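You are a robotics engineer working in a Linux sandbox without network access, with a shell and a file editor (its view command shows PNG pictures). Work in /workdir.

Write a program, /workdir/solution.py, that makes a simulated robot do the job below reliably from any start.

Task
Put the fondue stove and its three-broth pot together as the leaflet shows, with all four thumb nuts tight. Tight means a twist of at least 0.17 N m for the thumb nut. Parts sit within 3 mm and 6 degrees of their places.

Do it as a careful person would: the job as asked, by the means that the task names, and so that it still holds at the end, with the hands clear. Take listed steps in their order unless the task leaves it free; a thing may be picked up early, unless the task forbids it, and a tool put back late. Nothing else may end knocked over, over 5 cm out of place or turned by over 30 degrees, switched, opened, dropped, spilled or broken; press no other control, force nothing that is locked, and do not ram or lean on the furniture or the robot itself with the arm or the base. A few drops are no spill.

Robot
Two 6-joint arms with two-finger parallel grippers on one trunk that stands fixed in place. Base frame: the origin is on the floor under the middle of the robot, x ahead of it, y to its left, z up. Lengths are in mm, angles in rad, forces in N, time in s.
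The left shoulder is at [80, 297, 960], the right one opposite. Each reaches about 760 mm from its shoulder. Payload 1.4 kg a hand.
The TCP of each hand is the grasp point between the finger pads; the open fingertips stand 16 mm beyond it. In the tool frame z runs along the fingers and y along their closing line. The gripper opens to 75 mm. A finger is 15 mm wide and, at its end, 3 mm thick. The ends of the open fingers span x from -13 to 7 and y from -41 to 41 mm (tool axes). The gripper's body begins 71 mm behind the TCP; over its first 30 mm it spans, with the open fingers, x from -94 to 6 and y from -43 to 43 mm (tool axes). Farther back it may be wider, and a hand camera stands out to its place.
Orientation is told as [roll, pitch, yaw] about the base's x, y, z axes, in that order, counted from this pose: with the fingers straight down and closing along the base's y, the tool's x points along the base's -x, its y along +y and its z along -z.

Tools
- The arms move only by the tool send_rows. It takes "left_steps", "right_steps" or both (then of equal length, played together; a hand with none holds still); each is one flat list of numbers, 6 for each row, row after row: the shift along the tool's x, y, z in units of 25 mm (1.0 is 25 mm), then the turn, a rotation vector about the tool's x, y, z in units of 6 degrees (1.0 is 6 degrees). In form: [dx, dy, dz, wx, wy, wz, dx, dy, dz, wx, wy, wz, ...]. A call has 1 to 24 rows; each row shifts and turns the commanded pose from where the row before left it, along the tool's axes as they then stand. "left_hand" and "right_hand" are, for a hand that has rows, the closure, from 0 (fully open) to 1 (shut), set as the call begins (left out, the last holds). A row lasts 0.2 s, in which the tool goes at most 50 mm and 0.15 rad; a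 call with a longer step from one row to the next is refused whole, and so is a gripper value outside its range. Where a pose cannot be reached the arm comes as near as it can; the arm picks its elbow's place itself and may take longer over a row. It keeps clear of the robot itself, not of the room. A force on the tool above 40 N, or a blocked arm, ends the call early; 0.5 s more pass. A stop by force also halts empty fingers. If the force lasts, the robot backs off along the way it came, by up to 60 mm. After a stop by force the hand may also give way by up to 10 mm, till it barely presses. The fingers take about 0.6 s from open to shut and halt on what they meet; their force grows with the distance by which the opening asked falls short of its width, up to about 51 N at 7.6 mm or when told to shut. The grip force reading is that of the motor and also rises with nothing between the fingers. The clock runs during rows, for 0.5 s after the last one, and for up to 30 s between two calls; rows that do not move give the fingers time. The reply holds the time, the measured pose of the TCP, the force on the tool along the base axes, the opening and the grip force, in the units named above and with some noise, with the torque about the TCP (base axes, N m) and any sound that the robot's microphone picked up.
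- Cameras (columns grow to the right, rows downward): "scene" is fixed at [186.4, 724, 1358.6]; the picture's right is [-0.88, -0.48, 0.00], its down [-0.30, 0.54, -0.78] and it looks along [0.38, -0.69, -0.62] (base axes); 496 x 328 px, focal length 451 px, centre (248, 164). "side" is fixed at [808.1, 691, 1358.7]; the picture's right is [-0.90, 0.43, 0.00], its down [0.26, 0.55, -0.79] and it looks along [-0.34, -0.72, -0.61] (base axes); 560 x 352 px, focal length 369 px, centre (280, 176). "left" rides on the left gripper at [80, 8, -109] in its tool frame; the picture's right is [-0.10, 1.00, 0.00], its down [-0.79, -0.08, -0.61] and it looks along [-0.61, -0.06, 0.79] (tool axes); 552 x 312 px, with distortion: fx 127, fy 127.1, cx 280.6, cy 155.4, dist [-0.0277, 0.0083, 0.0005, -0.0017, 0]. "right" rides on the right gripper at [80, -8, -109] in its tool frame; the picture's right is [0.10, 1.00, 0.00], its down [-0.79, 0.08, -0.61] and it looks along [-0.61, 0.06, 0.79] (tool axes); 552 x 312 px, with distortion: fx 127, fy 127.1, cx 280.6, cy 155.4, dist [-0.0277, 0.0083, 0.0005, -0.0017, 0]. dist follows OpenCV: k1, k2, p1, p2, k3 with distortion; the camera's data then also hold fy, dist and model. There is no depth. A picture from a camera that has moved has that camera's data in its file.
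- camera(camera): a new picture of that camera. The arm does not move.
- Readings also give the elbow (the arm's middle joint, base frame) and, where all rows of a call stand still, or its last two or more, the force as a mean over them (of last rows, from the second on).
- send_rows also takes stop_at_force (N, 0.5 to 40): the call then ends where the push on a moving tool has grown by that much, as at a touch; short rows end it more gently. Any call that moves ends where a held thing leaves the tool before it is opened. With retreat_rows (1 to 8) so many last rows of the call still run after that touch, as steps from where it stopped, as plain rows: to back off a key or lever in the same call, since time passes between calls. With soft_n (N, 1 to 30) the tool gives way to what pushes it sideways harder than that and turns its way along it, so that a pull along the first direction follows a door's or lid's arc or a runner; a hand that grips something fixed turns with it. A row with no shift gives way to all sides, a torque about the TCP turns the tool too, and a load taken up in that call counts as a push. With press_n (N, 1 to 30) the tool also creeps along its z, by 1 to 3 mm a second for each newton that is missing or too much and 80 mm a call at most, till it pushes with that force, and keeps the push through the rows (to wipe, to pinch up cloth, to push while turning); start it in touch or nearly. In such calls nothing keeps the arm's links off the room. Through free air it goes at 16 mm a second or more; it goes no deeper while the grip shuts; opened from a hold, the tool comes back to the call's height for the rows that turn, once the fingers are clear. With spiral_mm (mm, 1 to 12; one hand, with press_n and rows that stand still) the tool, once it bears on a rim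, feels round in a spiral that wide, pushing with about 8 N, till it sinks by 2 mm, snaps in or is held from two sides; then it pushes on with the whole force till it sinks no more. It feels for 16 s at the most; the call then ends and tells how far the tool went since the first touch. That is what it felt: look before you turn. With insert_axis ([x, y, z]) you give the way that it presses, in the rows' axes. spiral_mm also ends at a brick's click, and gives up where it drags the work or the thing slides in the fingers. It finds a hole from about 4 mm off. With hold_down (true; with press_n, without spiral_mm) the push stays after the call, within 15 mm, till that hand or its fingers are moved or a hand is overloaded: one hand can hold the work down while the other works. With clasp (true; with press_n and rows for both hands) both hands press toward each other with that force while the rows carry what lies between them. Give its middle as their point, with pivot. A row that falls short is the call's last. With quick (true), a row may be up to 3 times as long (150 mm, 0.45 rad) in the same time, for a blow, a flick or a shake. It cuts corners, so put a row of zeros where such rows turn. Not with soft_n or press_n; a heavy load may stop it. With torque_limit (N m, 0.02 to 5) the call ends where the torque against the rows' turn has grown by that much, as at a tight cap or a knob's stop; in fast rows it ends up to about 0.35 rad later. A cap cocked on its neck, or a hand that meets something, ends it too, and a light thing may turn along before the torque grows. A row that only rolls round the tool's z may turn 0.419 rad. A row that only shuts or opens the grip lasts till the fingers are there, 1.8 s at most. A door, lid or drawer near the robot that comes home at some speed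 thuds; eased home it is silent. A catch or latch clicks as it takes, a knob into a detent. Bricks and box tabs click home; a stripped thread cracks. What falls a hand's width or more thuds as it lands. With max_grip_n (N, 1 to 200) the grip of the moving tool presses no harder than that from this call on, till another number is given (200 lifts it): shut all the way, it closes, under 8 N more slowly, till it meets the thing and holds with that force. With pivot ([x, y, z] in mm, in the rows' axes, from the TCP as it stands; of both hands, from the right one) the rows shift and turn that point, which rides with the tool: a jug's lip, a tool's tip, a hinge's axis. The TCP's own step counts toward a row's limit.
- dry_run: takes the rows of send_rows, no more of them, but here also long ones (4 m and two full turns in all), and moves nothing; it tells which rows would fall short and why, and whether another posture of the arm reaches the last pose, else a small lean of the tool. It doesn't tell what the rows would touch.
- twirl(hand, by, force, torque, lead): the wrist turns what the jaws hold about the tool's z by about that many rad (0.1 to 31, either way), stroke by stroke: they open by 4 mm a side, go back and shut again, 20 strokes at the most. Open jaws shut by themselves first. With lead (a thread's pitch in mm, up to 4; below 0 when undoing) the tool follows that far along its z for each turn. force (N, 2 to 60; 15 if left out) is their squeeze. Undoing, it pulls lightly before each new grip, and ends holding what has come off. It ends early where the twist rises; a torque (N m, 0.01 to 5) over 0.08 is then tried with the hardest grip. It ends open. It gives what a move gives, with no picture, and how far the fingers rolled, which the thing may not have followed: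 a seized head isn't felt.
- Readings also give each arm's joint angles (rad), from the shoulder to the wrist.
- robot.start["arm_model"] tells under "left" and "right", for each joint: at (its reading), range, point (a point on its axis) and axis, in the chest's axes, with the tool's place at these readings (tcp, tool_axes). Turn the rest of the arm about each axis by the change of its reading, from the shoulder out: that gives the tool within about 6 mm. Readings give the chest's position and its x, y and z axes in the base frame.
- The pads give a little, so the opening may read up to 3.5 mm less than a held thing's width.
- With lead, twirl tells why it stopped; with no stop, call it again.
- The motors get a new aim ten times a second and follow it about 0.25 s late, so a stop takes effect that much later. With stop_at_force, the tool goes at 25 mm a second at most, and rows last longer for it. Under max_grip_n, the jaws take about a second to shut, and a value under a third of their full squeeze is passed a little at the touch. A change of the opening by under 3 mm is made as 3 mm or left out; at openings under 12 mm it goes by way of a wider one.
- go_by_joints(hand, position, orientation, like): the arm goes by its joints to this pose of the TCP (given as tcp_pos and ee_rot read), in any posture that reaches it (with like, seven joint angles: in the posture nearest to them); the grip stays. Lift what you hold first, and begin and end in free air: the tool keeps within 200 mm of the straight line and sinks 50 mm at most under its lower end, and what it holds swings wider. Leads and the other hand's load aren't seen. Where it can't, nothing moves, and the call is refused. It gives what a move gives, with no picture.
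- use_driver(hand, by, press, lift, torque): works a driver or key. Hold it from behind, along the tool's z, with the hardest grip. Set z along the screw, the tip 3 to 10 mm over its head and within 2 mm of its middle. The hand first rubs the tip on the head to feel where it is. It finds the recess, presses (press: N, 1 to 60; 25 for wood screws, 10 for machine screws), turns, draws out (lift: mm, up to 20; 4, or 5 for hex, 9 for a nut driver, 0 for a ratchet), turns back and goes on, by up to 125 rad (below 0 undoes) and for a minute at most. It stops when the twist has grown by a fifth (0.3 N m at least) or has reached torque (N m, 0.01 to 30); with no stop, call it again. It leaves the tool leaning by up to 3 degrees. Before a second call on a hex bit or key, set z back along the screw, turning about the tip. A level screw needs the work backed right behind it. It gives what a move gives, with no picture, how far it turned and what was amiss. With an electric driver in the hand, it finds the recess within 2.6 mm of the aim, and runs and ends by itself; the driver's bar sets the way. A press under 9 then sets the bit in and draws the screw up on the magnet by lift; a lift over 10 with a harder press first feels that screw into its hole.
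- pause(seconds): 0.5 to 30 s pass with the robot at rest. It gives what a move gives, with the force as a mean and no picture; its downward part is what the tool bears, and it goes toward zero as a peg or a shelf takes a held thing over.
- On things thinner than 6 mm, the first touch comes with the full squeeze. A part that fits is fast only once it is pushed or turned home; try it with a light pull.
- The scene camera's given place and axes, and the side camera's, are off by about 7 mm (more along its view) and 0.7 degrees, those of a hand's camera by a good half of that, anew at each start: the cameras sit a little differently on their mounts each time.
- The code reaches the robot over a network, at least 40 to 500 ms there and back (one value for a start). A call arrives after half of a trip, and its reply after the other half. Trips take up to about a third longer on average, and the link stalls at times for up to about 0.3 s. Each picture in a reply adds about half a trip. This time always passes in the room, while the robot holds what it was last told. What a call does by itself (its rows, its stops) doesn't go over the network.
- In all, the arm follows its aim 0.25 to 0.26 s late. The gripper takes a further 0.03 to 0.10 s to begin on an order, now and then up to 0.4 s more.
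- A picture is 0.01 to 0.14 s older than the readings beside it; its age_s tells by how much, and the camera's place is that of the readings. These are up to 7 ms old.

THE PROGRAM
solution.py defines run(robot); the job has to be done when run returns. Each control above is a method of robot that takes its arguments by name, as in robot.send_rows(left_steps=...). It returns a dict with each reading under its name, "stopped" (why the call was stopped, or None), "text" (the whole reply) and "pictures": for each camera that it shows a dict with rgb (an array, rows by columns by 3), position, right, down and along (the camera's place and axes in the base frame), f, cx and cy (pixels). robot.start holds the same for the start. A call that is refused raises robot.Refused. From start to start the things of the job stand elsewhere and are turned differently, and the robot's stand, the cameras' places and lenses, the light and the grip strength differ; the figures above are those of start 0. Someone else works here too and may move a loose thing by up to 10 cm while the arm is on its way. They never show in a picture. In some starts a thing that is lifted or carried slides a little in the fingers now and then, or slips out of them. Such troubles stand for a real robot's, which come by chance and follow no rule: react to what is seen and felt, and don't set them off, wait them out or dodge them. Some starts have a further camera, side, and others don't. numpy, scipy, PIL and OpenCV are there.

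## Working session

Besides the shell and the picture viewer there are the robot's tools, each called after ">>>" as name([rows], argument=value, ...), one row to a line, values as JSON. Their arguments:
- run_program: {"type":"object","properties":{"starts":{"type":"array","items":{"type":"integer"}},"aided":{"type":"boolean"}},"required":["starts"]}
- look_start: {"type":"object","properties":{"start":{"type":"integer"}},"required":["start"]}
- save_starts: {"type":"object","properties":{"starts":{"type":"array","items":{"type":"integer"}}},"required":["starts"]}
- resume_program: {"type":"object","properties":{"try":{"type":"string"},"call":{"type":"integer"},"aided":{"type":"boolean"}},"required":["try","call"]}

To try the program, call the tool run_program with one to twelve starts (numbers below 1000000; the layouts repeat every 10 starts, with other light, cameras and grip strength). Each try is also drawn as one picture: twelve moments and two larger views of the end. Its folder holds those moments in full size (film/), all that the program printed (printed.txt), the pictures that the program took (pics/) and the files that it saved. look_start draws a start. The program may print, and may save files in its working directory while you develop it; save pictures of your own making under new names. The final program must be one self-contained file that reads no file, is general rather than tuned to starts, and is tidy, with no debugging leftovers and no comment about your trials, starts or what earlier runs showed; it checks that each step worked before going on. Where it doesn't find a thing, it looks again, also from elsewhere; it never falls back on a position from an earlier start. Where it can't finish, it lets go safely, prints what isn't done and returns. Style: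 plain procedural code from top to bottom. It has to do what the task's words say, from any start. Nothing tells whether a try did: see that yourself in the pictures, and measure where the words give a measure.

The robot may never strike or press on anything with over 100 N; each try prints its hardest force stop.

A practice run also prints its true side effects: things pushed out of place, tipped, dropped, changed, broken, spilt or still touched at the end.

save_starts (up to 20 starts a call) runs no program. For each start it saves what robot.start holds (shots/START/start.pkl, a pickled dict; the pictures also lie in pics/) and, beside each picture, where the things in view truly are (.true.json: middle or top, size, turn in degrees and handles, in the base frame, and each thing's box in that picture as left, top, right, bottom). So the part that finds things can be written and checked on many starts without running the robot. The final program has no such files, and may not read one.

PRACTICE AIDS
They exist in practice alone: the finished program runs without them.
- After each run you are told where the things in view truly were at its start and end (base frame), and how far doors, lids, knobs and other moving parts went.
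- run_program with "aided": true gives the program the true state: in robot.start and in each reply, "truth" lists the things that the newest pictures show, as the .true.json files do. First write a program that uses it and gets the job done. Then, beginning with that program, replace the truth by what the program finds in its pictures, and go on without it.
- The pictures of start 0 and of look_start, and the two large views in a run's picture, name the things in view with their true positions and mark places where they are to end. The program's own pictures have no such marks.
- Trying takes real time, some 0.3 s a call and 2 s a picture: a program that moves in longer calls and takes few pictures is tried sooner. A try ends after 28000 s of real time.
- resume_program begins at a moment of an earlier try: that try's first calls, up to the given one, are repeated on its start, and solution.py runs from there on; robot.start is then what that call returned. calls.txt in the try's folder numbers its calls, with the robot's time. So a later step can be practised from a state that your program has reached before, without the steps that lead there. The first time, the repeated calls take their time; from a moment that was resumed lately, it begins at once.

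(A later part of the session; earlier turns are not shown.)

```bash
cd /workdir && cat src/e_track.py src/f_find.py
```

```text
# ---------------------------------------------------------------- where things are
# One Kalman filter holds the arms' errors, the cameras' mounts and the parts. Each camera and part
# has an offset from its carrier: the room (None), an arm or the stove's base.

PLAY = np.array([1.5, 1.5, 1.5, 0.3 * DEG, 0.3 * DEG, 0.3 * DEG])
CAMERAS = {}
PARTS = []


def doubts(across, height, lean, yaw):
    return np.array([across, across, height, lean * DEG, lean * DEG, yaw * DEG])


def enlist(item, doubt):
    size = len(WORLD["cov"])
    item["slot"] = np.arange(size, size + len(doubt))
    WORLD["cov"] = np.pad(WORLD["cov"], (0, len(doubt)))
    WORLD["items"].append(item)
    loosen(item, doubt)
    return item


def loosen(item, doubt):
    WORLD["cov"][item["slot"], item["slot"]] += np.square(doubt)


def reset(item, pose, doubt):
    """Forgets what was known of an item; it now stands in the room at about this pose."""
    item.update(carrier=None, offset=pose)
    WORLD["cov"][item["slot"]] = WORLD["cov"][:, item["slot"]] = 0
    loosen(item, doubt)


def pose_of(item):
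    if item is None:
        return np.eye(4)
    return tool(item) if "joints" in item else pose_of(item["carrier"]) @ item["offset"]


def motion_of(item):
    """How the item moves with each of the filter's unknowns."""
    if item is None:
        return np.zeros((6, len(WORLD["cov"])))
    motion = motion_of(item.get("carrier"))
    if "joints" in item:
        _, points, axes = forward(item, item["angles"] + item["errors"])
        motion[:, item["slot"][:6]] = np.hstack([np.cross(points, axes), axes]).T
    if "slot" in item:
        motion[:, item["slot"][-6:]] += adjoint(pose_of(item))
    return motion


def correct(step):
    for item in WORLD["items"]:
        own = step[item["slot"]]
        key = "play" if "joints" in item else "offset"
        item[key] = item[key] @ frame(own[-6:-3], rot(own[-3:]))
        if "joints" in item:
            item["errors"] = item["errors"] + own[:6]


def age_play(arm, least=0.01):
    """What the pictures told of an arm's play holds only near where they were taken."""
    pose = forward(arm, arm["angles"])[0]
    kept = (1 - least) * np.exp(-(norm(gap(pose, arm["seen_at"]) * LEVER) / 300) ** 2)
    arm["seen_at"] = pose
    arm["play"] = frame(kept * arm["play"][:3, 3], rot(kept * rotvec(arm["play"])))
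    WORLD["cov"][arm["slot"][6:]] *= kept
    WORLD["cov"][:, arm["slot"][6:]] *= kept
    loosen(arm, np.r_[np.zeros(6), PLAY * np.sqrt(1 - kept ** 2)])


def hand_over(item, carrier):
    """From now on the item moves with this carrier."""
    pose = pose_of(item)
    change = np.eye(len(WORLD["cov"]))
    change[item["slot"]] += inv(adjoint(pose)) @ (motion_of(item["carrier"]) - motion_of(carrier))
    WORLD["cov"] = change @ WORLD["cov"] @ change.T
    item.update(carrier=carrier, offset=inv(pose_of(carrier)) @ pose)


def believe(item, pose, doubt, seen_from=None):
    """Takes in that the item is at a pose, or appears there to a camera, within a doubt in its own axes."""
    now = pose_of(item)
    step = inv(now) @ pose
    slopes = inv(adjoint(now)) @ (motion_of(item) - motion_of(seen_from))
    gain = WORLD["cov"] @ slopes.T @ inv(slopes @ WORLD["cov"] @ slopes.T + np.diag(np.square(doubt)))
    WORLD["cov"] -= gain @ slopes @ WORLD["cov"]
    correct(gain @ np.r_[step[:3, 3], rotvec(step)])


def start_tracking(start):
    WORLD.update(cov=np.zeros((0, 0)), items=[])
    CAMERAS.clear()
    PARTS.clear()
    for arm in ARMS.values():
        arm["seen_at"] = tool(arm)
        enlist(arm, np.r_[np.full(6, 1.6 * DEG), PLAY])
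    for name, picture in start["pictures"].items():
        arm = ARMS.get(name)
        offset = inv(pose_of(arm)) @ make_view(picture)["pose"]
        CAMERAS[name] = enlist({"name": name, "carrier": arm, "offset": offset, "mount": offset},
                               doubts(2.7, 5.5, 0.25, 0.25) if arm else doubts(5, 10, 0.5, 0.5))


def fingers_of(arm):
    offsets = {side: frame((0, side * arm["width"] / 2, 0)) for side in (-1, 1)}
    return [{"kind": "finger", "carrier": arm, "shape": FINGERS[side], "offset": offset, "pose": tool(arm) @ offset}
            for side, offset in offsets.items()]


def blinds_of(arm, own):
    """Rough shapes of an arm that hide what lies behind them."""
    blinds = [{"shape": HAND, "pose": tool(arm)}]
    if own:
        return blinds
    blinds += [{"shape": FINGER_BLINDS[side], "pose": finger["pose"]} for side, finger in zip((-1, 1), fingers_of(arm))]
    joints = forward(arm, arm["angles"] + arm["errors"])[1]
    for start, end in zip(joints[:-1], joints[1:]):
        axis = unit(end - start)
        side = unit(np.cross(axis, [0.3, 0.9, 0.1]))
        link = lathe([(0, -45), (52, -45), (52, norm(end - start) + 45), (0, norm(end - start) + 45)], ["blind"] * 3)
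        blinds.append({"shape": [link], "pose": frame(start, np.column_stack([side, np.cross(axis, side), axis]))})
    return blinds


def take_view(name):
    camera = CAMERAS[name]
    view = make_view(WORLD["robot"].camera(camera=name)["pictures"][name])
    arm = camera["carrier"]
    if arm:
        view["angles"] = arm["angles"] = inverse(arm, view["pose"] @ inv(camera["mount"]), arm["angles"])[0]
        age_play(arm)
    view.update(camera=camera, pose=pose_of(camera), fingers=fingers_of(arm) if arm else [],
                blinds=[blind for other in ARMS.values() for blind in blinds_of(other, other is arm)])
    return view


def move_view(view, pose):
    """Gives a view a better camera pose; what hides things from it goes along."""
    for blind in view["blinds"]:
        blind["pose"] = pose @ inv(view["pose"]) @ blind["pose"]
    for finger in view["fingers"]:
        finger["pose"] = pose @ inv(view["camera"]["offset"]) @ finger["offset"]
    view["pose"] = pose


def scene_for(view):
    """The parts whose places are known, with their poses brought up to date, and the camera's own fingers."""
    parts = [part for part in PARTS if part["found"]]
    for part in parts:
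        part["pose"] = pose_of(part)
    return parts + view["fingers"]


def evidence(edges, misses, weights):
    """The normal equations that a thing's edges give for its motion; a common shift or swelling counts little."""
    slopes = np.column_stack([edges["slope"], np.cross(edges["world"], edges["slope"]),
                              edges["normal"], edges["outward"], misses])
    sums = slopes.T @ (slopes * weights[:, None])
    bias = np.diag([0.12, 0.12, 0.25]) ** 2
    sums -= sums[:, 6:9] @ inv(sums[6:9, 6:9] + inv(bias)) @ sums[6:9]
    return sums[:6, :6], sums[:6, 9]


def digest(view, reaches=(5, 4, 3, 2, 2)):
    """Fits all that is known to the edges in a picture. Notes for each part how much of it showed as expected."""
    size = len(WORLD["cov"])
    total = np.zeros(size)
    for reach in reaches:
        things = scene_for(view)
        edges = expected_edges(view, things, range(len(things)))
        misses, weights = match_edges(view, edges, reach)
        robust = weights / (1 + (misses / (0.25 * reach)) ** 2) / 0.8 ** 2
        matrix, vector, camera = np.zeros((size, size)), np.zeros(size), motion_of(view["camera"])
        for k, thing in enumerate(things):
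            own = edges["thing"] == k
            worth = edges["worth"][own]
            thing["shown"] = worth.sum()
            thing["support"] = (worth * (weights[own] > 0.3 * worth) * (abs(misses[own]) < 1)).sum() / max(worth.sum(), 1e-9)
            if own.sum() > 5 and (reach > 2 or thing["support"] > 0.35):
                square, line = evidence({key: value[own] for key, value in edges.items()}, misses[own], robust[own])
                motion = motion_of(thing) - camera
                matrix += motion.T @ square @ motion
                vector += motion.T @ line
        cov = np.linalg.solve(np.eye(size) + WORLD["cov"] @ matrix, WORLD["cov"])
        step = cov @ (vector + matrix @ total) - total
        correct(step)
        total += step
        move_view(view, pose_of(view["camera"]))
    WORLD["cov"] = (cov + cov.T) / 2

# ---------------------------------------------------------------- finding parts


def shades(colours, table):
    """Log brightness against the table's, and two hues that do not depend on the light."""
    return np.concatenate([np.log((colours[..., :1] + 8) / (table + 8)), colours[..., 1:] / (colours[..., :1] + 12)], -1)


def prepare(view):
    """Works out how like each look each pixel is, and how far the view is free of the known things."""
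    if "likeness" not in view:
        seen = shades(view["tones"], np.percentile(view["tones"][..., 0], 75))
        off = np.sum(((seen[:, :, None] - shades(TONES, 160)) / SPREADS) ** 2, -1)
        view["likeness"] = np.where(VAGUE, 0.8, 1 / (1 + off ** 2 / 4)).astype(np.float32)
    pixels = np.stack(np.meshgrid(*(np.arange(0, size + 3, 4) for size in view["size"])), -1)
    depth, _, owner = trace(scene_for(view) + view["blinds"], view["pose"][:3, 3], rays(view, pixels.reshape(-1, 2)))
    view["free"] = np.where(owner < 0, 1e4, depth).reshape(pixels.shape[:2])


def rate(view, shape, pose, shifts):
    """How well a view shows the shape at the pose under each of the shifts, and how much the view counts there."""
    eye = view["pose"][:3, 3]
    scores, counts = np.zeros(len(shifts)), np.zeros(len(shifts))
    places = apply(pose, shape[0]["middle"]) + shifts
    tiles = np.where(within(view, project(view, places), 4), np.round(unit(places - eye) * 4) @ [1, 10, 100], np.nan)
    for tile in np.unique(tiles[np.isfinite(tiles)]):
        own = np.flatnonzero(tiles == tile)
        middle = shifts[own[np.argmin(norm(shifts[own] - shifts[own].mean(0)))]]
        edges = expected_edges({**view, "blinds": []}, [{"shape": shape, "pose": shifted(pose, middle)}], [0])
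        total = edges["worth"].sum()
        if total < 2:
            continue
        picks = np.searchsorted(np.cumsum(edges["worth"]), (np.arange(28) + 0.5) / 28 * total)
        edges = {key: value[picks] for key, value in edges.items()}
        points = edges["world"] + (shifts[own] - middle)[:, None]
        pixels = project(view, points)
        sides = [np.clip(np.round(pixels + k * edges["normal"]).astype(int), 0, view["size"] - 1) for k in (-1.6, 1.6)]
        low, high = (view["tones"][side[..., 1], side[..., 0]] for side in sides)
        change = (high - low) / (25 + (high[..., :1] + low[..., :1]) / 2)
        strength = np.where(edges["vague"], 0.7 * norm(change), np.sum(change * edges["change"], -1))
        like = [view["likeness"][side[..., 1], side[..., 0], look] for side, look in zip(sides, edges["looks"].T)]
        like = np.where(edges["outward"] > 0, like[0], np.where(edges["outward"] < 0, like[1], np.minimum(*like))) \
            * (0.5 + 0.5 * np.minimum(*like))
        cells = (sides[0] + 2) // 4
        open_ = within(view, pixels) & (view["free"][cells[..., 1], cells[..., 0]] > norm(points - eye) - 5)
        shown = np.clip((strength - 0.03) / 0.17, 0, 1) * (0.25 + 0.75 * like)
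        scores[own] = (shown * open_).sum(1) / np.maximum(open_.sum(1), 1)
        counts[own] = open_.mean(1) ** 2 * min(1.0, total / 15) * (300 / max(norm(places[own[0]] - eye), 200))
    return scores, counts


def vote(views, shape, pose, shifts):
    scores, counts = np.array([rate(view, shape, pose, shifts) for view in views]).swapaxes(0, 1)
    return (scores * counts).sum(0) / (counts.sum(0) + 0.12 * len(views) ** 0.7)


def lattice(low, high, step):
    """Level shifts on a grid."""
    x, y = np.meshgrid(np.arange(low[0], high[0] + 0.01, step), np.arange(low[1], high[1] + 0.01, step))
    return np.stack([x.ravel(), y.ravel(), np.zeros(x.size)], 1)


def yaws_of(kind, step):
    return np.arange(-kind["period"] / 2, kind["period"] / 2, step) * DEG if kind["period"] else [0]


def seek(part, views, low, high, rest=None):
    """Yields, the best first, scores and poses for a part that lies in a patch of the table in the attitude rest."""
    kind, body = KINDS[part["kind"]], part["shape"][:1]
    rest = upright(0, 0, TABLE) if rest is None else rest
    shifts = lattice(low, high, 4)
    scores = np.max([vote(views, body, rest @ upright(0, 0, 0, yaw), shifts)
                     for yaw in ([0] if "profile" in body[0] else yaws_of(kind, 15))], 0)
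    while True:
        for other in PARTS:
            if other["found"] and abs(pose_of(other)[2, 3] - rest[2, 3]) < 12:
                scores[norm(shifts[:, :2] - pose_of(other)[:2, 3]) < kind["foot"] + KINDS[other["kind"]]["foot"] - 6] = 0
        best, left = (0.0, rest), scores.copy()
        for _ in range(5):
            peak, rough = shifts[left.argmax()], left.max()
            if rough <= 0.7 * best[0]:
                break
            left[norm(shifts - peak) < 20] = 0
            near = peak + lattice((-4, -4), (4, 4), 4 / 3)
            rough = vote(views, body, rest, near).max() if "profile" in body[0] else rough
            for yaw in yaws_of(kind, 5):
                pose = rest @ upright(0, 0, 0, yaw)
                fine = (vote(views, part["shape"], pose, near) + rough) / 2
                if fine.max() > best[0]:
                    best = fine.max(), shifted(pose, near[fine.argmax()])
        yield best


def named(*kinds):
    return [part for kind in kinds for part in PARTS if part["kind"] == kind]


def align(view):
    """Turns a camera's believed pose by some degrees, until the known parts fall on their images."""
    parts = [thing for thing in scene_for(view) if thing["kind"] != "finger"]
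    edges = expected_edges(view, parts + view["fingers"], range(len(parts)), 5)
    edges = {key: value[edges["worth"] == 1] for key, value in edges.items()}
    steps = np.arange(-9, 10) * DEG
    turns = np.array([(0, 0, 0, x, y, z) for x in steps for y in steps for z in steps])
    poses = nudged(view["pose"], turns[norm(turns) < 9.5 * DEG])
    pixels = np.stack([project(view, edges["world"], pose) for pose in poses], 1)
    best = poses[np.clip(edge_strength(view, edges, pixels, 2.0), 0, 0.4).sum(0).argmax()]
    believe(view["camera"], best, doubts(8, 8, 1.5, 1.5), parts[0])
    move_view(view, pose_of(view["camera"]))


def find(parts, views, least="likely", doubt=3, low=ROOM[0], high=ROOM[1]):
    """Seeks parts on a patch of the table in all the views together."""
    for part in parts:
        part["found"] = False
    for view in views:
        prepare(view)
    seekers = {part["kind"]: seek(part, views, low, high) for part in parts}
    for part in parts:
        part["score"], pose = next(seekers[part["kind"]])
        if part["score"] > KINDS[part["kind"]][least]:
            reset(part, pose, doubts(doubt, 0.02, 0.01, 4))
            part["found"] = True


def recall(views):
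    """Gives earlier views the camera poses that fit all that is known now."""
    for view in views:
        arm = view["camera"]["carrier"]
        move_view(view, forward(arm, view["angles"] + arm["errors"])[0] @ view["camera"]["offset"])
    return views
```

```bash
cd /workdir && cat src/g_plan.py src/h_survey.py
```

```text
# ---------------------------------------------------------------- planning

COURSES = np.arange(36) * 10 * DEG
TILTS = np.arange(0, 71, 5) * DEG


def skin(shape):
    """Points all over a shape."""
    points = []
    for solid in shape:
        points += [np.linspace(a, b, int(norm(b - a) / 5) + 2) for a, b in solid.get("edges", ())]
        for a, b in zip(solid.get("profile", ())[:-1], solid.get("profile", ())[1:]):
            for radius, z in np.linspace(a, b, int(norm(b - a) / 10) + 2):
                angles = np.linspace(0, 2 * np.pi, int(1.2 * radius) + 5, endpoint=False)
                points.append(solid["at"] + UP * z + radius * heading(angles))
    return np.unique(np.concatenate(points).round(1), axis=0)


SKINS = {kind: skin(shape) for kind, shape in SHAPES.items()}


def hand_blocks(arm, opening, load=None):
    """The convex solids of a hand, and of the part that it holds, in the tool's frame."""
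    blocks = [block(solid["corners"] + (0, side * opening / 2, 0), "blind") for side in (-1, 1) for solid in FINGERS[side]]
    blocks += HAND + HAND_CAMERA[SIDES[arm["name"]]]
    if load:
        points = apply(load["offset"], SKINS[load["kind"]])
        ways = np.array(np.meshgrid(*[(-1, 0, 1)] * 3)).reshape(3, -1).T @ load["offset"][:3, :3].T
        blocks.append(block(points[np.unique((points @ ways.T).argmax(0))], "blind"))
    return blocks


def clearances(poses, blocks, things):
    """How near the blocks come, at each of the poses, to each of the things."""
    result = np.full((len(poses), len(things)), 25.0)
    corners = np.concatenate([solid["corners"] for solid in blocks])
    low, high = corners.min(0) - 25, corners.max(0) + 25
    floor = (poses[:, 2, :3] @ corners.T).min(1) + poses[:, 2, 3] - 25
    for k, thing in enumerate(things):
        points = apply(pose_of(thing), SKINS[thing["kind"]])
        near = np.flatnonzero((floor < points[:, 2].max()) & (norm(poses[:, :2, 3] - points[:, :2].mean(0)) < 330))
        local = ((points - poses[near, None, :3, 3]) @ poses[near, :3, :3]).astype(np.float32)
        rows, columns = np.nonzero(np.all((local > low) & (local < high), -1) & (points[:, 2] > floor[near, None]))
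        local = local[rows, columns].T
        apart = np.min([(solid["planes"][:, :3] @ local + solid["planes"][:, 3:]).max(0) for solid in blocks], 0)
        np.minimum.at(result[:, k], near[rows], apart)
    return result


def strain(arm, poses):
    """The cost of the arm's posture for each of the poses: it grows near full stretch and near the joints' stops."""
    cost = np.full(poses.shape[:-2], np.inf)
    near = norm(poses[..., :3, 3] - 240 * poses[..., :3, 2] - arm["points"][1]) < 620
    if near.any():
        angles, miss = solve(arm, poses[near])
        _, points, axes = forward(arm, angles)
        upper, lower = (np.cross(points[:, k + 1] - points[:, k], axes[:, 1]) for k in (1, 2))
        slack = norm(upper) + norm(lower) - norm(upper + lower)
        room = np.minimum(angles - arm["range"][0], arm["range"][1] - angles).min(1) / DEG
        cost[near] = np.where((miss < 0.3) & (slack > 3) & (room > 3), 2 * np.exp(-slack / 14) + 3 * np.exp(-room / 8), np.inf)
    return cost


def trespass(poses, blocks):
    """The cost of coming near the table or the robot's stand, or of reaching out beyond the patch where the parts lay."""
    corners = np.concatenate([solid["corners"] for solid in blocks[2:3] + blocks[5:6] + HAND + blocks[8:10]])
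    world = poses[:, None, :3, 3] + corners @ np.swapaxes(poses[:, :3, :3], 1, 2)
    low, high = WORLD["patch"]
    beyond = np.maximum(np.maximum(low[1] - world[..., 1], world[..., 1] - high[1] - 40), world[..., 0] - high[0]).max(1)
    height = world[..., 2].min(1) - TABLE
    off_stand = np.maximum(world[..., 0] - 190, world[..., 2] - 970).min(1) > 0
    return np.where((height > 8) & off_stand, 0.03 * np.maximum(beyond, 0) + 3 * np.exp(-height / 8), np.inf)


def room_needed(thing, own):
    """Small parts that stand loose are given a wide berth; the part in question and the stove need less."""
    return -1.0 if thing is own else 0.0 if on_stove(thing) else 7.0 if thing["kind"] == "leg" else 3.0


def on_stove(part):
    return part["kind"] == "base" or part["carrier"] is PARTS[0]


def pose_costs(arm, poses, opening, things, own, rise):
    """What it costs to come down by rise to each of the poses; infinite where the hand would touch something."""
    cost = np.maximum(strain(arm, poses), strain(arm, shifted(poses, UP * rise)))
    blocks, possible = hand_blocks(arm, opening), np.isfinite(cost)
    apart = np.min([clearances(shifted(poses[possible], UP * z), blocks, things) for z in (0, 18, 40)], 0)
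    spare = apart - [room_needed(thing, own) for thing in things]
    cost[possible] += trespass(poses[possible], blocks) + np.where(spare > 0, 2 * np.exp(-np.abs(spare) / 5), np.inf).sum(1)
    return cost


def grips_of(kind):
    """The ways to hold a part, as TCP poses in its frame: by course, tilt and side."""
    grip = GRIPS[kind]
    course, tilt, side = np.meshgrid(COURSES, TILTS, [-1, 1] if "wall" in grip else [0], indexing="ij")
    bite = 16 - min((grip["top"] - grip["low"]) / 2, 14)
    place = np.stack([-bite * np.sin(tilt) - np.cos(tilt), side * grip.get("wall", 0),
                      grip["low"] + 16 * np.cos(tilt) + 7 * np.sin(tilt)], -1)
    return frame(axes=rot(np.multiply.outer(course, UP))) @ frame(place, aimed(0, tilt))


HOLDS = {kind: grips_of(kind) for kind in GRIPS}


def known_parts(*but):
    return [part for part in PARTS if part["found"] and not any(part is other for other in but)]


def pick_costs(part, things=None):
    """By arm, the cost of each way to take hold of a part where it is."""
    poses = pose_of(part) @ HOLDS[part["kind"]]
    return {name: pose_costs(arm, poses, GRIPS[part["kind"]]["opening"], things or known_parts(), part, 45)
            + 0.6 * (TILTS[:, None] - 0.35) ** 2 for name, arm in ARMS.items()}


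def place_costs(part, goal, rise, names=SIDES):
    """By arm, the cost of each way to hold a part at a goal."""
    poses = goal @ HOLDS[part["kind"]]
    return {name: pose_costs(ARMS[name], poses, GRIPS[part["kind"]]["opening"], known_parts(part), part, rise)
            for name in names}


def best_transfer(part, picks, places, goal, period):
    """The cheapest grip that serves at both ends; the goal may be turned by any multiple of the period."""
    best = {"cost": np.inf}
    for name, place in places.items():
        for turn in range(0, len(COURSES), max(period // 10, 1)):
            cost = picks[name] + np.roll(place, -turn, 0)
            if cost.min() < best["cost"]:
                grip = HOLDS[part["kind"]][np.unravel_index(cost.argmin(), cost.shape)]
                best = {"cost": cost.min(), "arm": ARMS[name], "grip": grip, "goal": goal @ upright(0, 0, 0, COURSES[turn])}
    return best


def route(arm, goal):
    """Poses on a way to the goal that is within reach and clear of the parts, or None."""
    start, load = tool(arm), arm.get("load")
    blocks, things = hand_blocks(arm, max(arm["width"], arm["opening"]), load), known_parts(load)
    best = np.inf, None
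    for rise in (0, 30, 60, 100, 150, 200):
        for pull in (0, 50, 110):
            top = max(start[2, 3], goal[2, 3]) + rise
            ends = [[shifted(pose, UP * min(top - pose[2, 3], 90 - pull / 2)),
                     shifted(pose, UP * (top - pose[2, 3]) + pull * heading(bearing(arm["points"][0] - pose[:3, 3])))]
                    for pose in (start, goal)]
            way = ends[0] + ends[1][::-1] + [goal]
            poses = between([start] + way, 15)
            cost = 0.004 * (rise + pull)
            if cost < best[0] and solve(arm, poses, arm["angles"])[1].max() < 1:
                spare = clearances(poses, blocks, things).min(1)
                cost += 5 * np.sum(np.exp(-spare / 4) - np.exp(-25 / 4)) + np.minimum(trespass(poses, blocks), 50).mean()
                cost += 0.1 * np.minimum(strain(arm, poses), 50).sum()
                best = min(best, (cost, way), key=lambda pair: pair[0])
    return best[1]


def free_spots(part, cost_of):
    """A few places on the table with room for the part, well apart and the cheapest first."""
    reach = norm(SKINS[part["kind"]][:, :2]).max()
    spots = lattice(*WORLD["patch"], 15)[:, :2]
    spots = spots[(spots @ WORLD["hull"][:, :2].T + WORLD["hull"][:, 2]).max(1) < -KINDS[part["kind"]]["foot"]]
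    others = np.concatenate([apply(pose_of(other), SKINS[other["kind"]])[:, :2] for other in known_parts(part)])
    room = cKDTree(others).query(spots)[0] - reach
    costs = np.where(room > 15, cost_of(spots) + 3 * np.exp(-room / 30), np.inf)
    chosen = []
    while len(chosen) < 8 and np.isfinite(costs.min()):
        chosen.append(spots[costs.argmin()])
        costs[norm(spots - chosen[-1]) < 55] = np.inf
    return [upright(*spot, TABLE) for spot in chosen]


def stretch_cost(spots, costs):
    """A rough cost for getting at spots with the arm that has the best of the given costs."""
    arm = ARMS[min(costs, key=lambda name: costs[name].min())]
    return ((norm(spots - arm["points"][0, :2]) - 400) / 150) ** 2


def best_relay(part, picks, places, goal):
    """The cheapest way to set a part down at a spot from which another grip takes it on to its goal."""
    best = {"cost": np.inf}
    for spot in free_spots(part, lambda spots: stretch_cost(spots, picks) + stretch_cost(spots, places)):
        there = place_costs(part, spot, 45)
        for yaw in COURSES[:KINDS[part["kind"]]["period"] // 10 or 1]:
            turned = {name: np.roll(cost, -round(yaw / COURSES[1]), 0) for name, cost in there.items()}
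            period = KINDS[part["kind"]]["period"]
            plan = best_transfer(part, picks, turned, spot @ upright(0, 0, 0, yaw), period)
            plan["cost"] += best_transfer(part, turned, places, goal, period)["cost"]
            best = min(best, plan, key=lambda plan: plan["cost"])
    return best


def best_strokes(nut):
    """The arm, and the row of grips round a nut on its rod, that turn it farthest for the least cost."""
    best = np.inf, None, None
    for name, cost in place_costs(nut, pose_of(nut), 30).items():
        for count in range(3, 14):
            mean = np.mean([np.roll(cost, k, 0) for k in range(count)], 0) + 25 / count + 2 * TILTS[:, None] ** 2
            if mean.min() < best[0]:
                course, tilt, _ = np.unravel_index(mean.argmin(), mean.shape)
                best = mean.min(), ARMS[name], HOLDS["nut"][course - np.arange(count), tilt, 0]
    return best[1:]

# ---------------------------------------------------------------- looking about

# Where the left and the right hand look from: x, y, z, course and tilt in degrees.
STATIONS = [((390, 220, 1000, -15, 25), (390, -260, 1000, 15, 25)),
            ((430, 330, 930, 5, 22), (430, -100, 930, 10, 22)),
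            ((560, 240, 930, -5, 32), (560, -290, 930, -10, 32)),
            ((430, 80, 930, -15, 22), (380, -320, 930, -20, 18)),
            ((290, 270, 940, 0, 5), (290, -130, 940, 10, 5))]
HOMES = {"left": (320, 320, 1010, -15, 15), "right": (320, -300, 1010, 15, 15)}


def station(x, y, z, course, tilt):
    return frame((x, y, z), aimed(course * DEG, tilt * DEG))


def look(name, reaches=(5, 4, 3, 2, 2)):
    view = take_view(name)
    digest(view, reaches)
    return view


def missing(*kinds):
    return [part for part in named(*(kinds or KINDS)) if not part["found"]]


def survey():
    """Finds all the parts, and learns meanwhile how the arms' readings err."""
    for kind, facts in KINDS.items():
        for _ in range(facts["count"]):
            part = {"kind": kind, "shape": SHAPES[kind], "carrier": None, "offset": np.eye(4), "found": False}
            PARTS.append(enlist(part, np.zeros(6)))
    views = []
    for places in STATIONS:
        glide({name: [station(*place)] for name, place in zip(SIDES, places)})
        for name in SIDES:
            view = take_view(name)
            if not views:
                find(named("ring", "tin", "cover", "leg", "base"), [view], "sure", 60)
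            elif len(views) == 1:
                align(view)
            digest(view, (7, 6, 5, 4, 3, 2, 2))
            views.append(view)
        if len(views) == 2:
            find(missing("base", "pot", "cup", "guard"), recall(views), "sure", 8)
    find(named("base", "pot", "ring"), recall(views))
    find([part for part in PARTS if part["kind"] not in ("base", "pot", "ring")], views)
    points = np.concatenate([apply(pose_of(part), SKINS[part["kind"]]) for part in known_parts()])
    WORLD.update(patch=(points.min(0), points.max(0)), hull=ConvexHull(points[:, :2]).equations)
    note("survey", " ".join(f"{p['kind'][:3]}{p['score'] * 100:.0f}" for p in PARTS))


def shows(part):
    return part["shown"] > 4 and part["support"] > 0.3


def regain(part, view, pivot, doubt):
    """Fits a part that has shifted or turned about a pivot by more than its edges can be followed."""
    dice = np.random.default_rng(0)
    for scale in (1, 0.5, 0.25):
        things = scene_for(view)
        edges = expected_edges(view, things, [k for k, thing in enumerate(things) if thing is part], 4)
        moves = nudged(pivot, dice.normal(size=(1500, 6)) * doubt * scale) @ inv(pivot)
        points = edges["world"][:, None, None] @ np.swapaxes(moves[:, :3, :3], 1, 2)
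        strength = edge_strength(view, edges, project(view, points[:, :, 0] + moves[:, :3, 3]), 1 + scale)
        best = moves[(edges["worth"] @ np.clip(strength, 0, 0.25)).argmax()]
        part["offset"] = inv(pose_of(part["carrier"])) @ best @ pose_of(part)
    loosen(part, doubt / 2)
    digest(view)


def search(parts, views=()):
    """Looks for parts that are not where they were: first round their old places, then all over the table."""
    for part in parts:
        place = pose_of(part)[:2, 3]
        if views:
            find([part], views, "sure", 3, place - 120, place + 120)
        note("search near", part["kind"], part["score"], pose_of(part)[:2, 3] - place)
    views = []
    for places in STATIONS:
        for name, place in zip(SIDES, places):
            if missing() and not ARMS[name]["load"] and travel(ARMS[name], station(*place), 75):
                views.append(look(name))
        if missing() and len(views) > 2:
            find(missing(), recall(views), "sure" if places is not STATIONS[-1] else "likely")
            note("search far", [(part["kind"], round(part["score"], 2)) for part in parts])
```

```bash
cd /workdir && cat src/i_work.py z_run.py devlog.py show.py
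```

```text
# ---------------------------------------------------------------- handling parts


def travel(arm, goal, opening=None):
    """Takes a hand to a pose in free air, the other hand out of its way first."""
    other = ARMS["left" if arm["name"] == "right" else "right"]
    for mover, pose in ((other, station(*HOMES[other["name"]])), (arm, goal)):
        if norm(gap(pose, tool(mover)) * LEVER) > (40 if mover is other else 0):
            way = route(mover, pose)
            if way is None:
                return False
            stopped = glide({mover["name"]: way}, opening=opening if mover is arm else None)
            if stopped:
                note("travel stopped:", stopped)
                return False
    return True


def state(part):
    return f"{part['kind']} {part['support']:.2f}/{part['shown']:.0f}"


def grasp(part, arm, grip):
    """Brings the open fingers round a part and shuts them on it."""
    facts, name = GRIPS[part["kind"]], arm["name"]
    clear = facts["top"] - facts["low"] + 4
    if not travel(arm, shifted(pose_of(part) @ grip, UP * 45), facts["opening"]):
        return False
    before = pose_of(part)
    loosen(part, doubts(4, 0, 0, 4))
    view = look(name, (7, 6, 5, 4, 3, 2, 2))
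    note(" hover", state(part), gap(pose_of(part), before)[[0, 1, 5]] * [1, 1, 1 / DEG])
    if not shows(part):
        search([part], [view])
        return False
    settle(arm, shifted(pose_of(part) @ grip, UP * min(clear, 30)), 2)
    look(name)
    glide({name: [pose_of(part) @ grip]}, pace=10)
    settle(arm, pose_of(part) @ grip, 1.5, 2)
    note(" at", state(part), err(inv(grip) @ inv(pose_of(part)) @ tool(arm)))
    set_jaws(arm, 0)
    note(" width", arm["width"], WORLD["reply"][name + "_grasp_force"])
    return facts["width"] - 5 < arm["width"] < facts["width"] + 4 and arm["width"] > 0.4


def pick(part, arm, grip):
    if not grasp(part, arm, grip):
        return False
    aside = (inv(tool(arm)) @ pose_of(part) @ grip)[1, 3]
    part["offset"] = inv(pose_of(part["carrier"])) @ shifted(pose_of(part), -aside * tool(arm)[:3, 1])
    loosen(part, doubts(1.5, 0.3, 1, 1))
    view = look(arm["name"])
    if not shows(part):
        regain(part, view, tool(arm), doubts(2, 1, 6, 6))
    hand_over(part, arm)
    arm["load"] = part
    note(" shut", state(part), err(part["offset"] @ grip))
    arm["lag_cov"][:, 0, 0] += (0.3 * DEG) ** 2
    glide({arm["name"]: [shifted(tool(arm), UP * 35)]}, pace=12)
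    loosen(part, doubts(1.5, 1.5, 3, 2))
    view = look(arm["name"], (7, 6, 5, 4, 3, 2, 2))
    if not shows(part):
        regain(part, view, tool(arm), doubts(3, 3, 6, 6))
    note(" lifted", state(part), err(part["offset"] @ grip), arm["width"], WORLD["reply"][arm["name"] + "_ft_force"])
    return shows(part)


def held_at(part, pose, height=0.0):
    """The TCP's pose with the held part so far above a pose."""
    return shifted(pose, UP * height) @ inv(part["offset"])


def place_of(seat):
    """The pose that a seat asks of its part."""
    pose = pose_of(PARTS[0]) @ seat["offset"]
    if seat["on"] is not PARTS[0]:
        pose[:2, 3] = pose_of(seat["on"])[:2, 3]
    return pose


def look_closely(arm, part):
    loosen(PARTS[0], doubts(1, 0, 0, 0.4))
    loosen(part, doubts(0.7, 0.7, 0.7, 0.5))
    look(arm["name"])


def feed_in(part, arm, seat):
    """Lowers the held part into the mouth of its seat; where it only meets the rim, lifts it and tries close by."""
    name, entry = arm["name"], seat["entry"]
    offsets = lattice((-4, -4), (4, 4), 0.25)
    chances = np.exp(-0.5 * (norm(offsets) / 1.2) ** 2)
    for attempt in range(16):
        aim = offsets[ndimage.gaussian_filter(chances.reshape(33, 33), 3).argmax()]
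        settle(arm, shifted(held_at(part, place_of(seat), entry + 4), aim), 0.7)
        if attempt % 4 == 0:
            look_closely(arm, part)
            settle(arm, shifted(held_at(part, place_of(seat), entry + 4), aim), 0.7)
        above = gap(pose_of(part), place_of(seat))
        glide({name: [shifted(held_at(part, place_of(seat), entry - 9), aim)]}, pace=4, free=False)
        off = gap(pose_of(part), place_of(seat))
        note(" peck", state(part), aim[:2], above[:3] - UP * entry, off[:3] - UP * entry, off[3:] / DEG)
        if part["kind"] == "nut" and norm(off[:2]) < 1.3 or off[2] < entry - min(3.5, 0.6 * entry):
            return True
        chances *= 1 - 0.8 * np.exp(-0.5 * (norm(offsets[:, :2] - off[:2]) / 0.9) ** 4)
    return False


def let_go(arm, opening):
    """Takes the load off the fingers, opens them and lifts them away."""
    part = arm["load"]
    glide({arm["name"]: [shifted(tool(arm), UP * 0.3)]}, free=False)
    set_jaws(arm, opening)
    if part:
        hand_over(part, None)
    arm["load"] = None
    arm["lag_cov"][:, 0, 0] += (0.3 * DEG) ** 2
    glide({arm["name"]: [shifted(tool(arm), UP * 42)]}, pace=12)


def put(part, arm, seat):
    name = arm["name"]
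    if not travel(arm, held_at(part, place_of(seat), seat["entry"] + 18)):
        return False
    loosen(PARTS[0], doubts(3, 0, 0, 1))
    loosen(part, doubts(1.5, 1.5, 2, 2))
    look(name, (7, 6, 5, 4, 3, 2, 2))
    note(" over", state(part), state(PARTS[0]), err(inv(place_of(seat)) @ pose_of(part)))
    entered = feed_in(part, arm, seat)
    if entered:
        if part["kind"] != "nut":
            glide({name: [held_at(part, place_of(seat), -6)]}, pace=8, free=False)
        note(" down", err(inv(place_of(seat)) @ pose_of(part)), WORLD["reply"][name + "_ft_force"])
        look_closely(arm, part)
        note(" seen", state(part), err(inv(place_of(seat)) @ pose_of(part)))
    let_go(arm, GRIPS[part["kind"]]["opening"])
    hand_over(part, PARTS[0])
    loosen(part, doubts(1.5, 1.5, 2, 2))
    look_closely(arm, part)
    note(" left", state(part), err(inv(place_of(seat)) @ pose_of(part)), "base", err(pose_of(PARTS[0])))
    return True


def set_down(part, arm, spot):
    if not travel(arm, held_at(part, spot, 30)):
        return False
    loosen(part, doubts(1.5, 1.5, 2, 2))
    look(arm["name"], (7, 6, 5, 4, 3, 2, 2))
    glide({arm["name"]: [held_at(part, spot, 6)]}, pace=10)
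    glide({arm["name"]: [held_at(part, spot, -4)]}, pace=4, free=False)
    let_go(arm, GRIPS[part["kind"]]["opening"])
    reset(part, upright(*pose_of(part)[:2, 3], TABLE, yaw_of(pose_of(part))), doubts(3, 0.02, 0.01, 3))
    look(arm["name"], (7, 6, 5, 4, 3, 2, 2))
    note(" parked", state(part), err(inv(spot) @ pose_of(part)))
    return shows(part)


def tighten(nut):
    arm, grips = best_strokes(nut)
    name = arm["name"]
    note("tighten", name, len(grips), f"tilt {np.arccos(-grips[0, 2, 2]) / DEG:.0f}")
    grips = shifted(grips, UP * 1.5)
    travel(arm, shifted(pose_of(nut) @ grips[0], UP * 30), 38)
    look(name)
    for stroke in range(WORLD.get("strokes", 20)):
        glide({name: [pose_of(nut) @ grips[0]]}, pace=10)
        settle(arm, pose_of(nut) @ grips[0], 1.5, 2)
        set_jaws(arm, 0, 30)
        before, moments = tool(arm), [WORLD["reply"][name + "_moment"][2]]
        half = len(grips) // 2
        for arc in (grips[1:half + 1], grips[half + 1:]):
            stopped = glide({name: list(shifted(pose_of(nut) @ arc, -2 * UP))}, pace=20, free=False, torque_limit=0.3)
            moments.append(WORLD["reply"][name + "_moment"][2])
            if stopped:
                break
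        force, moved, width = WORLD["reply"][name + "_ft_force"], gap(tool(arm), before), arm["width"]
        set_jaws(arm, 38)
        loosen(PARTS[0], doubts(2, 0, 0, 1))
        loosen(nut, doubts(0.2, 0.7, 0.3, 0))
        look(name)
        note(" stroke", stroke, width, f"{moved[5] / DEG:.0f}", moments, force, state(nut), err(nut["offset"])[:5], err(pose_of(PARTS[0]))[[0, 1, 5]])
        if stopped and nut["offset"][2, 3] < 111:
            break
        glide({name: list(pose_of(nut) @ grips[-2::-1])}, pace=30)
    glide({name: [shifted(tool(arm), UP * 40)]}, pace=12)


def fit(kind, spot):
    facts = SEATS[kind]
    seat = {"on": named(facts["on"])[0], "entry": facts["entry"], "offset": upright(*spot, facts["height"], facts.get("yaw", 0))}
    parts = [part for part in named(kind) if part["found"] and not on_stove(part)]
    places = place_costs(parts[0], place_of(seat), seat["entry"] + 18)
    picks = [pick_costs(part) for part in parts]
    plans = [best_transfer(part, costs, places, place_of(seat), KINDS[kind]["period"]) for part, costs in zip(parts, picks)]
    plan, part = min(zip(plans, parts), key=lambda pair: pair[0]["cost"])
    if plan["cost"] > 7:
        costs, other = min(zip(picks, parts), key=lambda pair: min(cost.min() for cost in pair[0].values()))
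        relay = best_relay(other, costs, places, place_of(seat))
        if relay["cost"] + 1 < plan["cost"]:
            note("relay", kind, relay["arm"]["name"], relay["goal"][:2, 3], f"cost {relay['cost']:.1f}")
            pick(other, relay["arm"], relay["grip"]) and set_down(other, relay["arm"], relay["goal"])
            return False
    note("fit", kind, spot, plan["arm"]["name"], f"cost {plan['cost']:.1f} tilt {np.arccos(-plan['grip'][2, 2]) / DEG:.0f}")
    seat["offset"] = upright(*spot, facts["height"], yaw_of(inv(pose_of(PARTS[0])) @ plan["goal"]))
    done = pick(part, plan["arm"], plan["grip"]) and put(part, plan["arm"], seat)
    if done and kind == "nut":
        tighten(part)
    return done

def run(robot):
    connect(robot)
    start_tracking(robot.start)
    survey()
    for kind in SEATS:
        for spot in CORNERS[:2 if kind == "nut" else 4] if KINDS[kind]["count"] > 1 else [(0, 0)]:
            for attempt in range(3):
                if fit(kind, spot):
                    break
                if any(arm["width"] < arm["opening"] - 2 or arm["opening"] == 0 for arm in ARMS.values()):
                    return

# ---- development wrapper (not in the final program)
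import pickle as _pickle, time as _time, traceback as _tb
np.set_printoptions(precision=1, suppress=True, linewidth=170)
_LOG = []; _NOTES = []; _SEEN = {}
def err(P): return np.r_[P[:3, 3], rotvec(P) / DEG]
def note(*a): _NOTES.append(f'{len(_LOG) - 1} ' + ' '.join(' '.join(str(x).split()).replace('[ ', '[').replace(' ]', ']') if isinstance(x, np.ndarray) else str(x) for x in a))
def _strip(r):
    r = dict(r); r['pictures'] = {c: {k: v for k, v in p.items() if k != 'rgb'} for c, p in r.get('pictures', {}).items()}
    return r
class _Spy:
    def __init__(s, robot): s.r = robot; s.start = robot.start; s.Refused = robot.Refused; _LOG.append(('start', {}, _strip(robot.start)))
    def __getattr__(s, n):
        def f(**k):
            r = getattr(s.r, n)(**k); _LOG.append((n, k, _strip(r)))
            if r.get('stopped'): note('STOP', r['stopped'])
            if 'out of reach' in r.get('text', ''): note('REACH', r['text'].split('out of reach')[1][35:140])
            return r
        return f
_digest = digest
def digest(view, *a):
    _digest(view, *a); arm = view['camera']['carrier']
    _SEEN[len(_LOG) - 1] = dict(pose=view['pose'], tool=tool(arm) if arm else None, things=[(t['kind'], t['pose'], t.get('support'), t.get('shown'), t['offset'][1, 3]) for t in scene_for(view)])
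_run = run
def run(robot):
    t0 = _time.time(); c0 = _time.process_time()
    try: _run(_Spy(robot))
    except BaseException: print(_tb.format_exc()[-900:])
    finally:
        _pickle.dump(_LOG, open('log.pkl', 'wb')); _pickle.dump(_SEEN, open('seen.pkl', 'wb')); open('notes.txt', 'w').write('\n'.join(_NOTES) + '\n')
        print('DEV calls', len(_LOG), 'pics', sum(n == 'camera' for n, k, r in _LOG), 'real', round(_time.time() - t0), 'cpu', round(_time.process_time() - c0))
# show.py run scale cols n[:l,t,r,b] ...   overlays of the believed scene on the pictures of calls n (crop in the turned picture); n- = no overlay
exec(open('dev.py').read())
run,s,cols=sys.argv[1],float(sys.argv[2]),int(sys.argv[3]);run=os.path.basename(glob.glob(f'runs/{run}*')[0])
L=loadlog(run);S=pickle.load(open(f'runs/{run}/seen.pkl','rb'));ims=[];crop=None
def logged(n):
    v=make_view(next(iter(L[n][2]['pictures'].values())));v['pose']=S[n]['pose']
    return v,[dict(kind=k,pose=P,shape=SHAPES[k] if k!='finger' else FINGERS[1 if y>0 else -1]) for k,P,_,_,y in S[n]['things']]
for a in sys.argv[4:]:
    a,_,c=a.partition(':');n=max(k for k in S if k<=int(a.rstrip('-')));crop=[int(int(x)*s) for x in c.split(',')] if c else crop
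    v,T=logged(n);im=draw(v,None if a[-1]=='-' else T,s)
    if crop: im=im[crop[1]:crop[3],crop[0]:crop[2]].copy()
    cv2.putText(im,str(n),(3,14),0,.5,(0,255,255));ims.append(im)
grid(ims,cols)
```

>>> run_program(starts=[6,9])

```text
start 6: the program ran to its end; ended at 1634 s after 753 calls; force stops 0; side effects: st divider is still touched; picture: runs/010_start6/film.png
truly, at the start (base frame, mm): steel drip dish middle [577.0, 315.0, 750.0], turned 117.0 degrees; black burner cup middle [347.0, -124.0, 754.0], turned -80.0 degrees; blue fuel tin middle [325.0, -11.0, 759.0], turned -124.0 degrees; brass flame cover middle [423.0, 300.0, 749.0], turned 11.0 degrees; snuffer lid middle [309.0, 161.0, 751.0], turned -79.0 degrees; wooden leg middle [372.0, 201.0, 780.0], turned 23.0 degrees; wooden leg middle [429.0, 228.0, 780.0], turned -112.0 degrees; wooden leg middle [376.0, 83.0, 780.0], turned 104.0 degrees; wooden leg middle [373.0, 147.0, 780.0], turned 142.0 degrees; black support ring middle [598.0, 145.0, 745.0], turned -88.0 degrees; red enamel pot middle [583.0, -242.0, 785.0], turned -3.0 degrees; three-way divider middle [305.0, -435.0, 788.0], turned 104.0 degrees; splash guard middle [362.0, -246.0, 751.0], turned -90.0 degrees; thumb nut middle [303.0, 356.0, 746.0], turned -45.0 degrees; thumb nut middle [388.0, 367.0, 746.0], turned 45.0 degrees; thumb nut middle [455.0, 178.0, 746.0], turned 86.0 degrees
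truly, at the end (base frame, mm): steel drip dish middle [498.0, -44.0, 762.0], turned 51.0 degrees; black burner cup middle [499.0, -44.0, 770.0], turned -118.0 degrees; blue fuel tin middle [500.0, -44.0, 779.0], turned -133.0 degrees; brass flame cover middle [500.0, -45.0, 793.0], turned -14.0 degrees; snuffer lid middle [501.0, -45.0, 810.0], turned -84.0 degrees; wooden leg middle [434.0, -116.0, 798.0], turned -29.0 degrees; wooden leg middle [426.0, 19.0, 798.0], turned -162.0 degrees; wooden leg middle [548.0, 31.0, 798.0], turned 41.0 degrees; wooden leg middle [567.0, -121.0, 768.0], turned -102.0 degrees; black support ring middle [595.0, 149.0, 745.0], turned -88.0 degrees; red enamel pot middle [468.0, -46.0, 857.0], turned -82.0 degrees; three-way divider middle [303.0, -435.0, 823.0], turned 104.0 degrees; splash guard middle [362.0, -246.0, 751.0], turned -90.0 degrees; thumb nut middle [303.0, 356.0, 746.0], turned -45.0 degrees; thumb nut middle [388.0, 367.0, 746.0], turned 45.0 degrees; thumb nut middle [568.0, -108.0, 854.0], turned 11.0 degrees
DEV calls 754 pics 160 real 1920 cpu 146

start 9: the program ran to its end; ended at 575 s after 326 calls; force stops 0; side effects: none; picture: runs/010_start9/film.png
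truly, at the start (base frame, mm): steel drip dish middle [515.0, 261.0, 750.0], turned -164.0 degrees; black burner cup middle [307.0, -159.0, 754.0], turned -10.0 degrees; blue fuel tin middle [342.0, -75.0, 759.0], turned -82.0 degrees; brass flame cover middle [293.0, 15.0, 749.0], turned 154.0 degrees; snuffer lid middle [338.0, 107.0, 751.0], turned -111.0 degrees; wooden leg middle [345.0, 232.0, 780.0], turned -97.0 degrees; wooden leg middle [656.0, 265.0, 780.0], turned -107.0 degrees; wooden leg middle [678.0, 219.0, 780.0], turned -113.0 degrees; wooden leg middle [280.0, 321.0, 780.0], turned 148.0 degrees; black support ring middle [536.0, 98.0, 745.0], turned -97.0 degrees; red enamel pot middle [612.0, -405.0, 785.0], turned -85.0 degrees; three-way divider middle [355.0, -451.0, 788.0], turned -107.0 degrees; splash guard middle [337.0, -289.0, 751.0], turned -88.0 degrees; thumb nut middle [403.0, 133.0, 746.0], turned -153.0 degrees; thumb nut middle [338.0, 299.0, 746.0], turned 158.0 degrees; thumb nut middle [400.0, 41.0, 746.0], turned 27.0 degrees
truly, at the end (base frame, mm): steel drip dish middle [502.0, -100.0, 762.0], turned 165.0 degrees; black burner cup middle [502.0, -99.0, 770.0], turned -98.0 degrees; blue fuel tin middle [502.0, -100.0, 779.0], turned -156.0 degrees; brass flame cover middle [501.0, -100.0, 793.0], turned 53.0 degrees; snuffer lid middle [501.0, -100.0, 810.0], turned -144.0 degrees; wooden leg middle [569.0, -34.0, 798.0], turned -138.0 degrees; wooden leg middle [435.0, -33.0, 798.0], turned -89.0 degrees; wooden leg middle [435.0, -168.0, 798.0], turned -164.0 degrees; wooden leg middle [569.0, -167.0, 798.0], turned 110.0 degrees; black support ring middle [502.0, -100.0, 843.0], turned -90.0 degrees; red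 enamel pot middle [612.0, -405.0, 785.0], turned -85.0 degrees; three-way divider middle [355.0, -451.0, 788.0], turned -107.0 degrees; splash guard middle [337.0, -289.0, 751.0], turned -88.0 degrees; thumb nut middle [421.0, 148.0, 746.0], turned 171.0 degrees; thumb nut middle [338.0, 299.0, 746.0], turned 158.0 degrees; thumb nut middle [400.0, 41.0, 746.0], turned 27.0 degrees
DEV calls 327 pics 97 real 606 cpu 111
```

```bash
cd /workdir; cut -c1-190 runs/010_start9/notes.txt | tail -45
```

```text
238  peck leg 0.88/48 [0. 0.] [-1.1 -0.1 3.1] [1.9 1.4 -7.2] [0.3 -0.5 0.1]
239  down [0.3 2.4 -0.8 0.6 -0.2 0.6] [-7.6, -2.5, 11.7]
240  seen leg 0.83/51 [0.7 1.1 0.3 1.2 -0.1 0.6]
244  left leg 0.93/88 [0.8 0.5 1.2 0. -0.1 0.9] base [504.8 -102.7 740. -0. 0. -0.2]
244 fit leg [-67. 67.] left cost 1.4 tilt 55
247  hover leg 0.89/77 [-0.6 -0.2 0.]
250  at leg 0.91/67 [-0.2 -0.9 0.1 0.1 -0.1 0.3]
251  width 19.4 54.3
252  shut leg 0.88/44 [-1.2 -0.1 -1.3 -0.2 -0.2 -0.6]
254  lifted leg 0.96/34 [-0.7 -0.2 -2.5 -0.1 -1.3 -0.6] 19.4 [0.1, 1.3, -2.5]
256  over leg 0.85/47 base 0.86/172 [-3.3 -4.5 118.5 -0.4 -1. -1.6]
263  peck leg 0.93/47 [0. 0.] [0. 0.6 4.3] [0.5 -0.3 -8.4] [-0.3 -0.2 0.1]
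264  down [0.4 -0.3 -0.7 -0.1 -0.4 0.3] [-10.2, 5.8, 15.6]
265  seen leg 0.95/50 [0.7 0.2 0.6 -0.3 -1.1 0.4]
269  left leg 0.96/79 [0. 0.2 1.1 -1.5 -1.9 0.3] base [505.6 -103.3 740. -0. 0. -0.7]
269 fit leg [-67. -67.] left cost 1.2 tilt 55
271  hover leg 0.98/91 [0.8 -0.1 -0.]
274  at leg 0.96/82 [0.3 0.1 -0.2 -0. -0. -0.2]
275  width 19.4 54.5
276  shut leg 0.98/53 [-0.6 -0.1 0.1 -0.1 0.1 0.2]
278  lifted leg 0.98/51 [-0.1 0.1 -1.3 0. -1.2 -0.] 19.4 [-0.3, 0.7, -2.3]
281  over leg 0.97/46 base 0.77/98 [-1. -3.2 119.2 0.5 0.4 -0.3]
287  peck leg 0.98/47 [0. 0.] [0.5 0.2 4.3] [0.7 -0.7 -8.4] [-0.1 -0. -0.]
288  down [1.3 -1.1 0.3 -0.2 -0.5 -0.1] [-6.8, 7.3, 11.9]
289  seen leg 0.95/53 [1.5 -0.6 0.7 -0.4 -1.2 -0.1]
293  left leg 0.97/87 [1.9 -1.2 1.6 -0.6 -3. -0.1] base [504.6 -103.7 740. -0. 0. -0.6]
293 fit ring (0, 0) left cost 1.2 tilt 40
295  hover ring 0.95/275 [-0.4 0.9 -0.2]
298  at ring 0.93/242 [-1. 0. 0.7 -0.2 -0.1 -0.]
299  width 19.8 54.3
300  shut ring 0.91/228 [0. -0.5 -0.3 0.1 -0. -0.1]
302  lifted ring 0.88/230 [0.1 -0.5 -0.1 -0.1 -0.1 -0.1] 19.8 [0.2, 0.2, -3.7]
304  over ring 0.93/199 base 0.93/102 [-6.1 -3.5 34.6 1. 0.7 -0.5]
308  peck ring 0.92/196 [0. 0.] [0. 0.2 4.5] [-0.7 0. -10.2] [0.1 0.2 0.1]
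309  down [-0.5 -0.7 -1.3 -0.5 0.1 -0.2] [-2.9, 3.5, 11.2]
310  seen ring 0.90/209 [1.2 -0.4 -0. 0. -0.1 0.2]
314  left ring 0.84/255 [0.5 0.1 1.8 -0.2 -0.2 -0.] base [503.9 -102.4 740. -0. 0. -0.5]
314 fit nut [67. 67.] right cost 1.7 tilt 40
318  hover nut 1.00/44 [0.9 1.7 0.]
321  at nut 0.81/44 [-0.3 -0.2 -1.8 0. 0.2 0.5]
322  width 23.8 53.8
323  shut nut 0.81/32 [0.3 0.7 0.7 -0.6 0.8 -0.6]
325  lifted nut 0.87/31 [-0.3 0.7 1.3 -0.3 1.4 -0.8] 23.8 [-0.3, -0.1, -2.8]
326 STOP stopped in row 8 (right hand): the held thing left the tool; the commanded pose is now the measured one
326 travel stopped: stopped in row 8 (right hand): the held thing left the tool; the commanded pose is now the measured one
```

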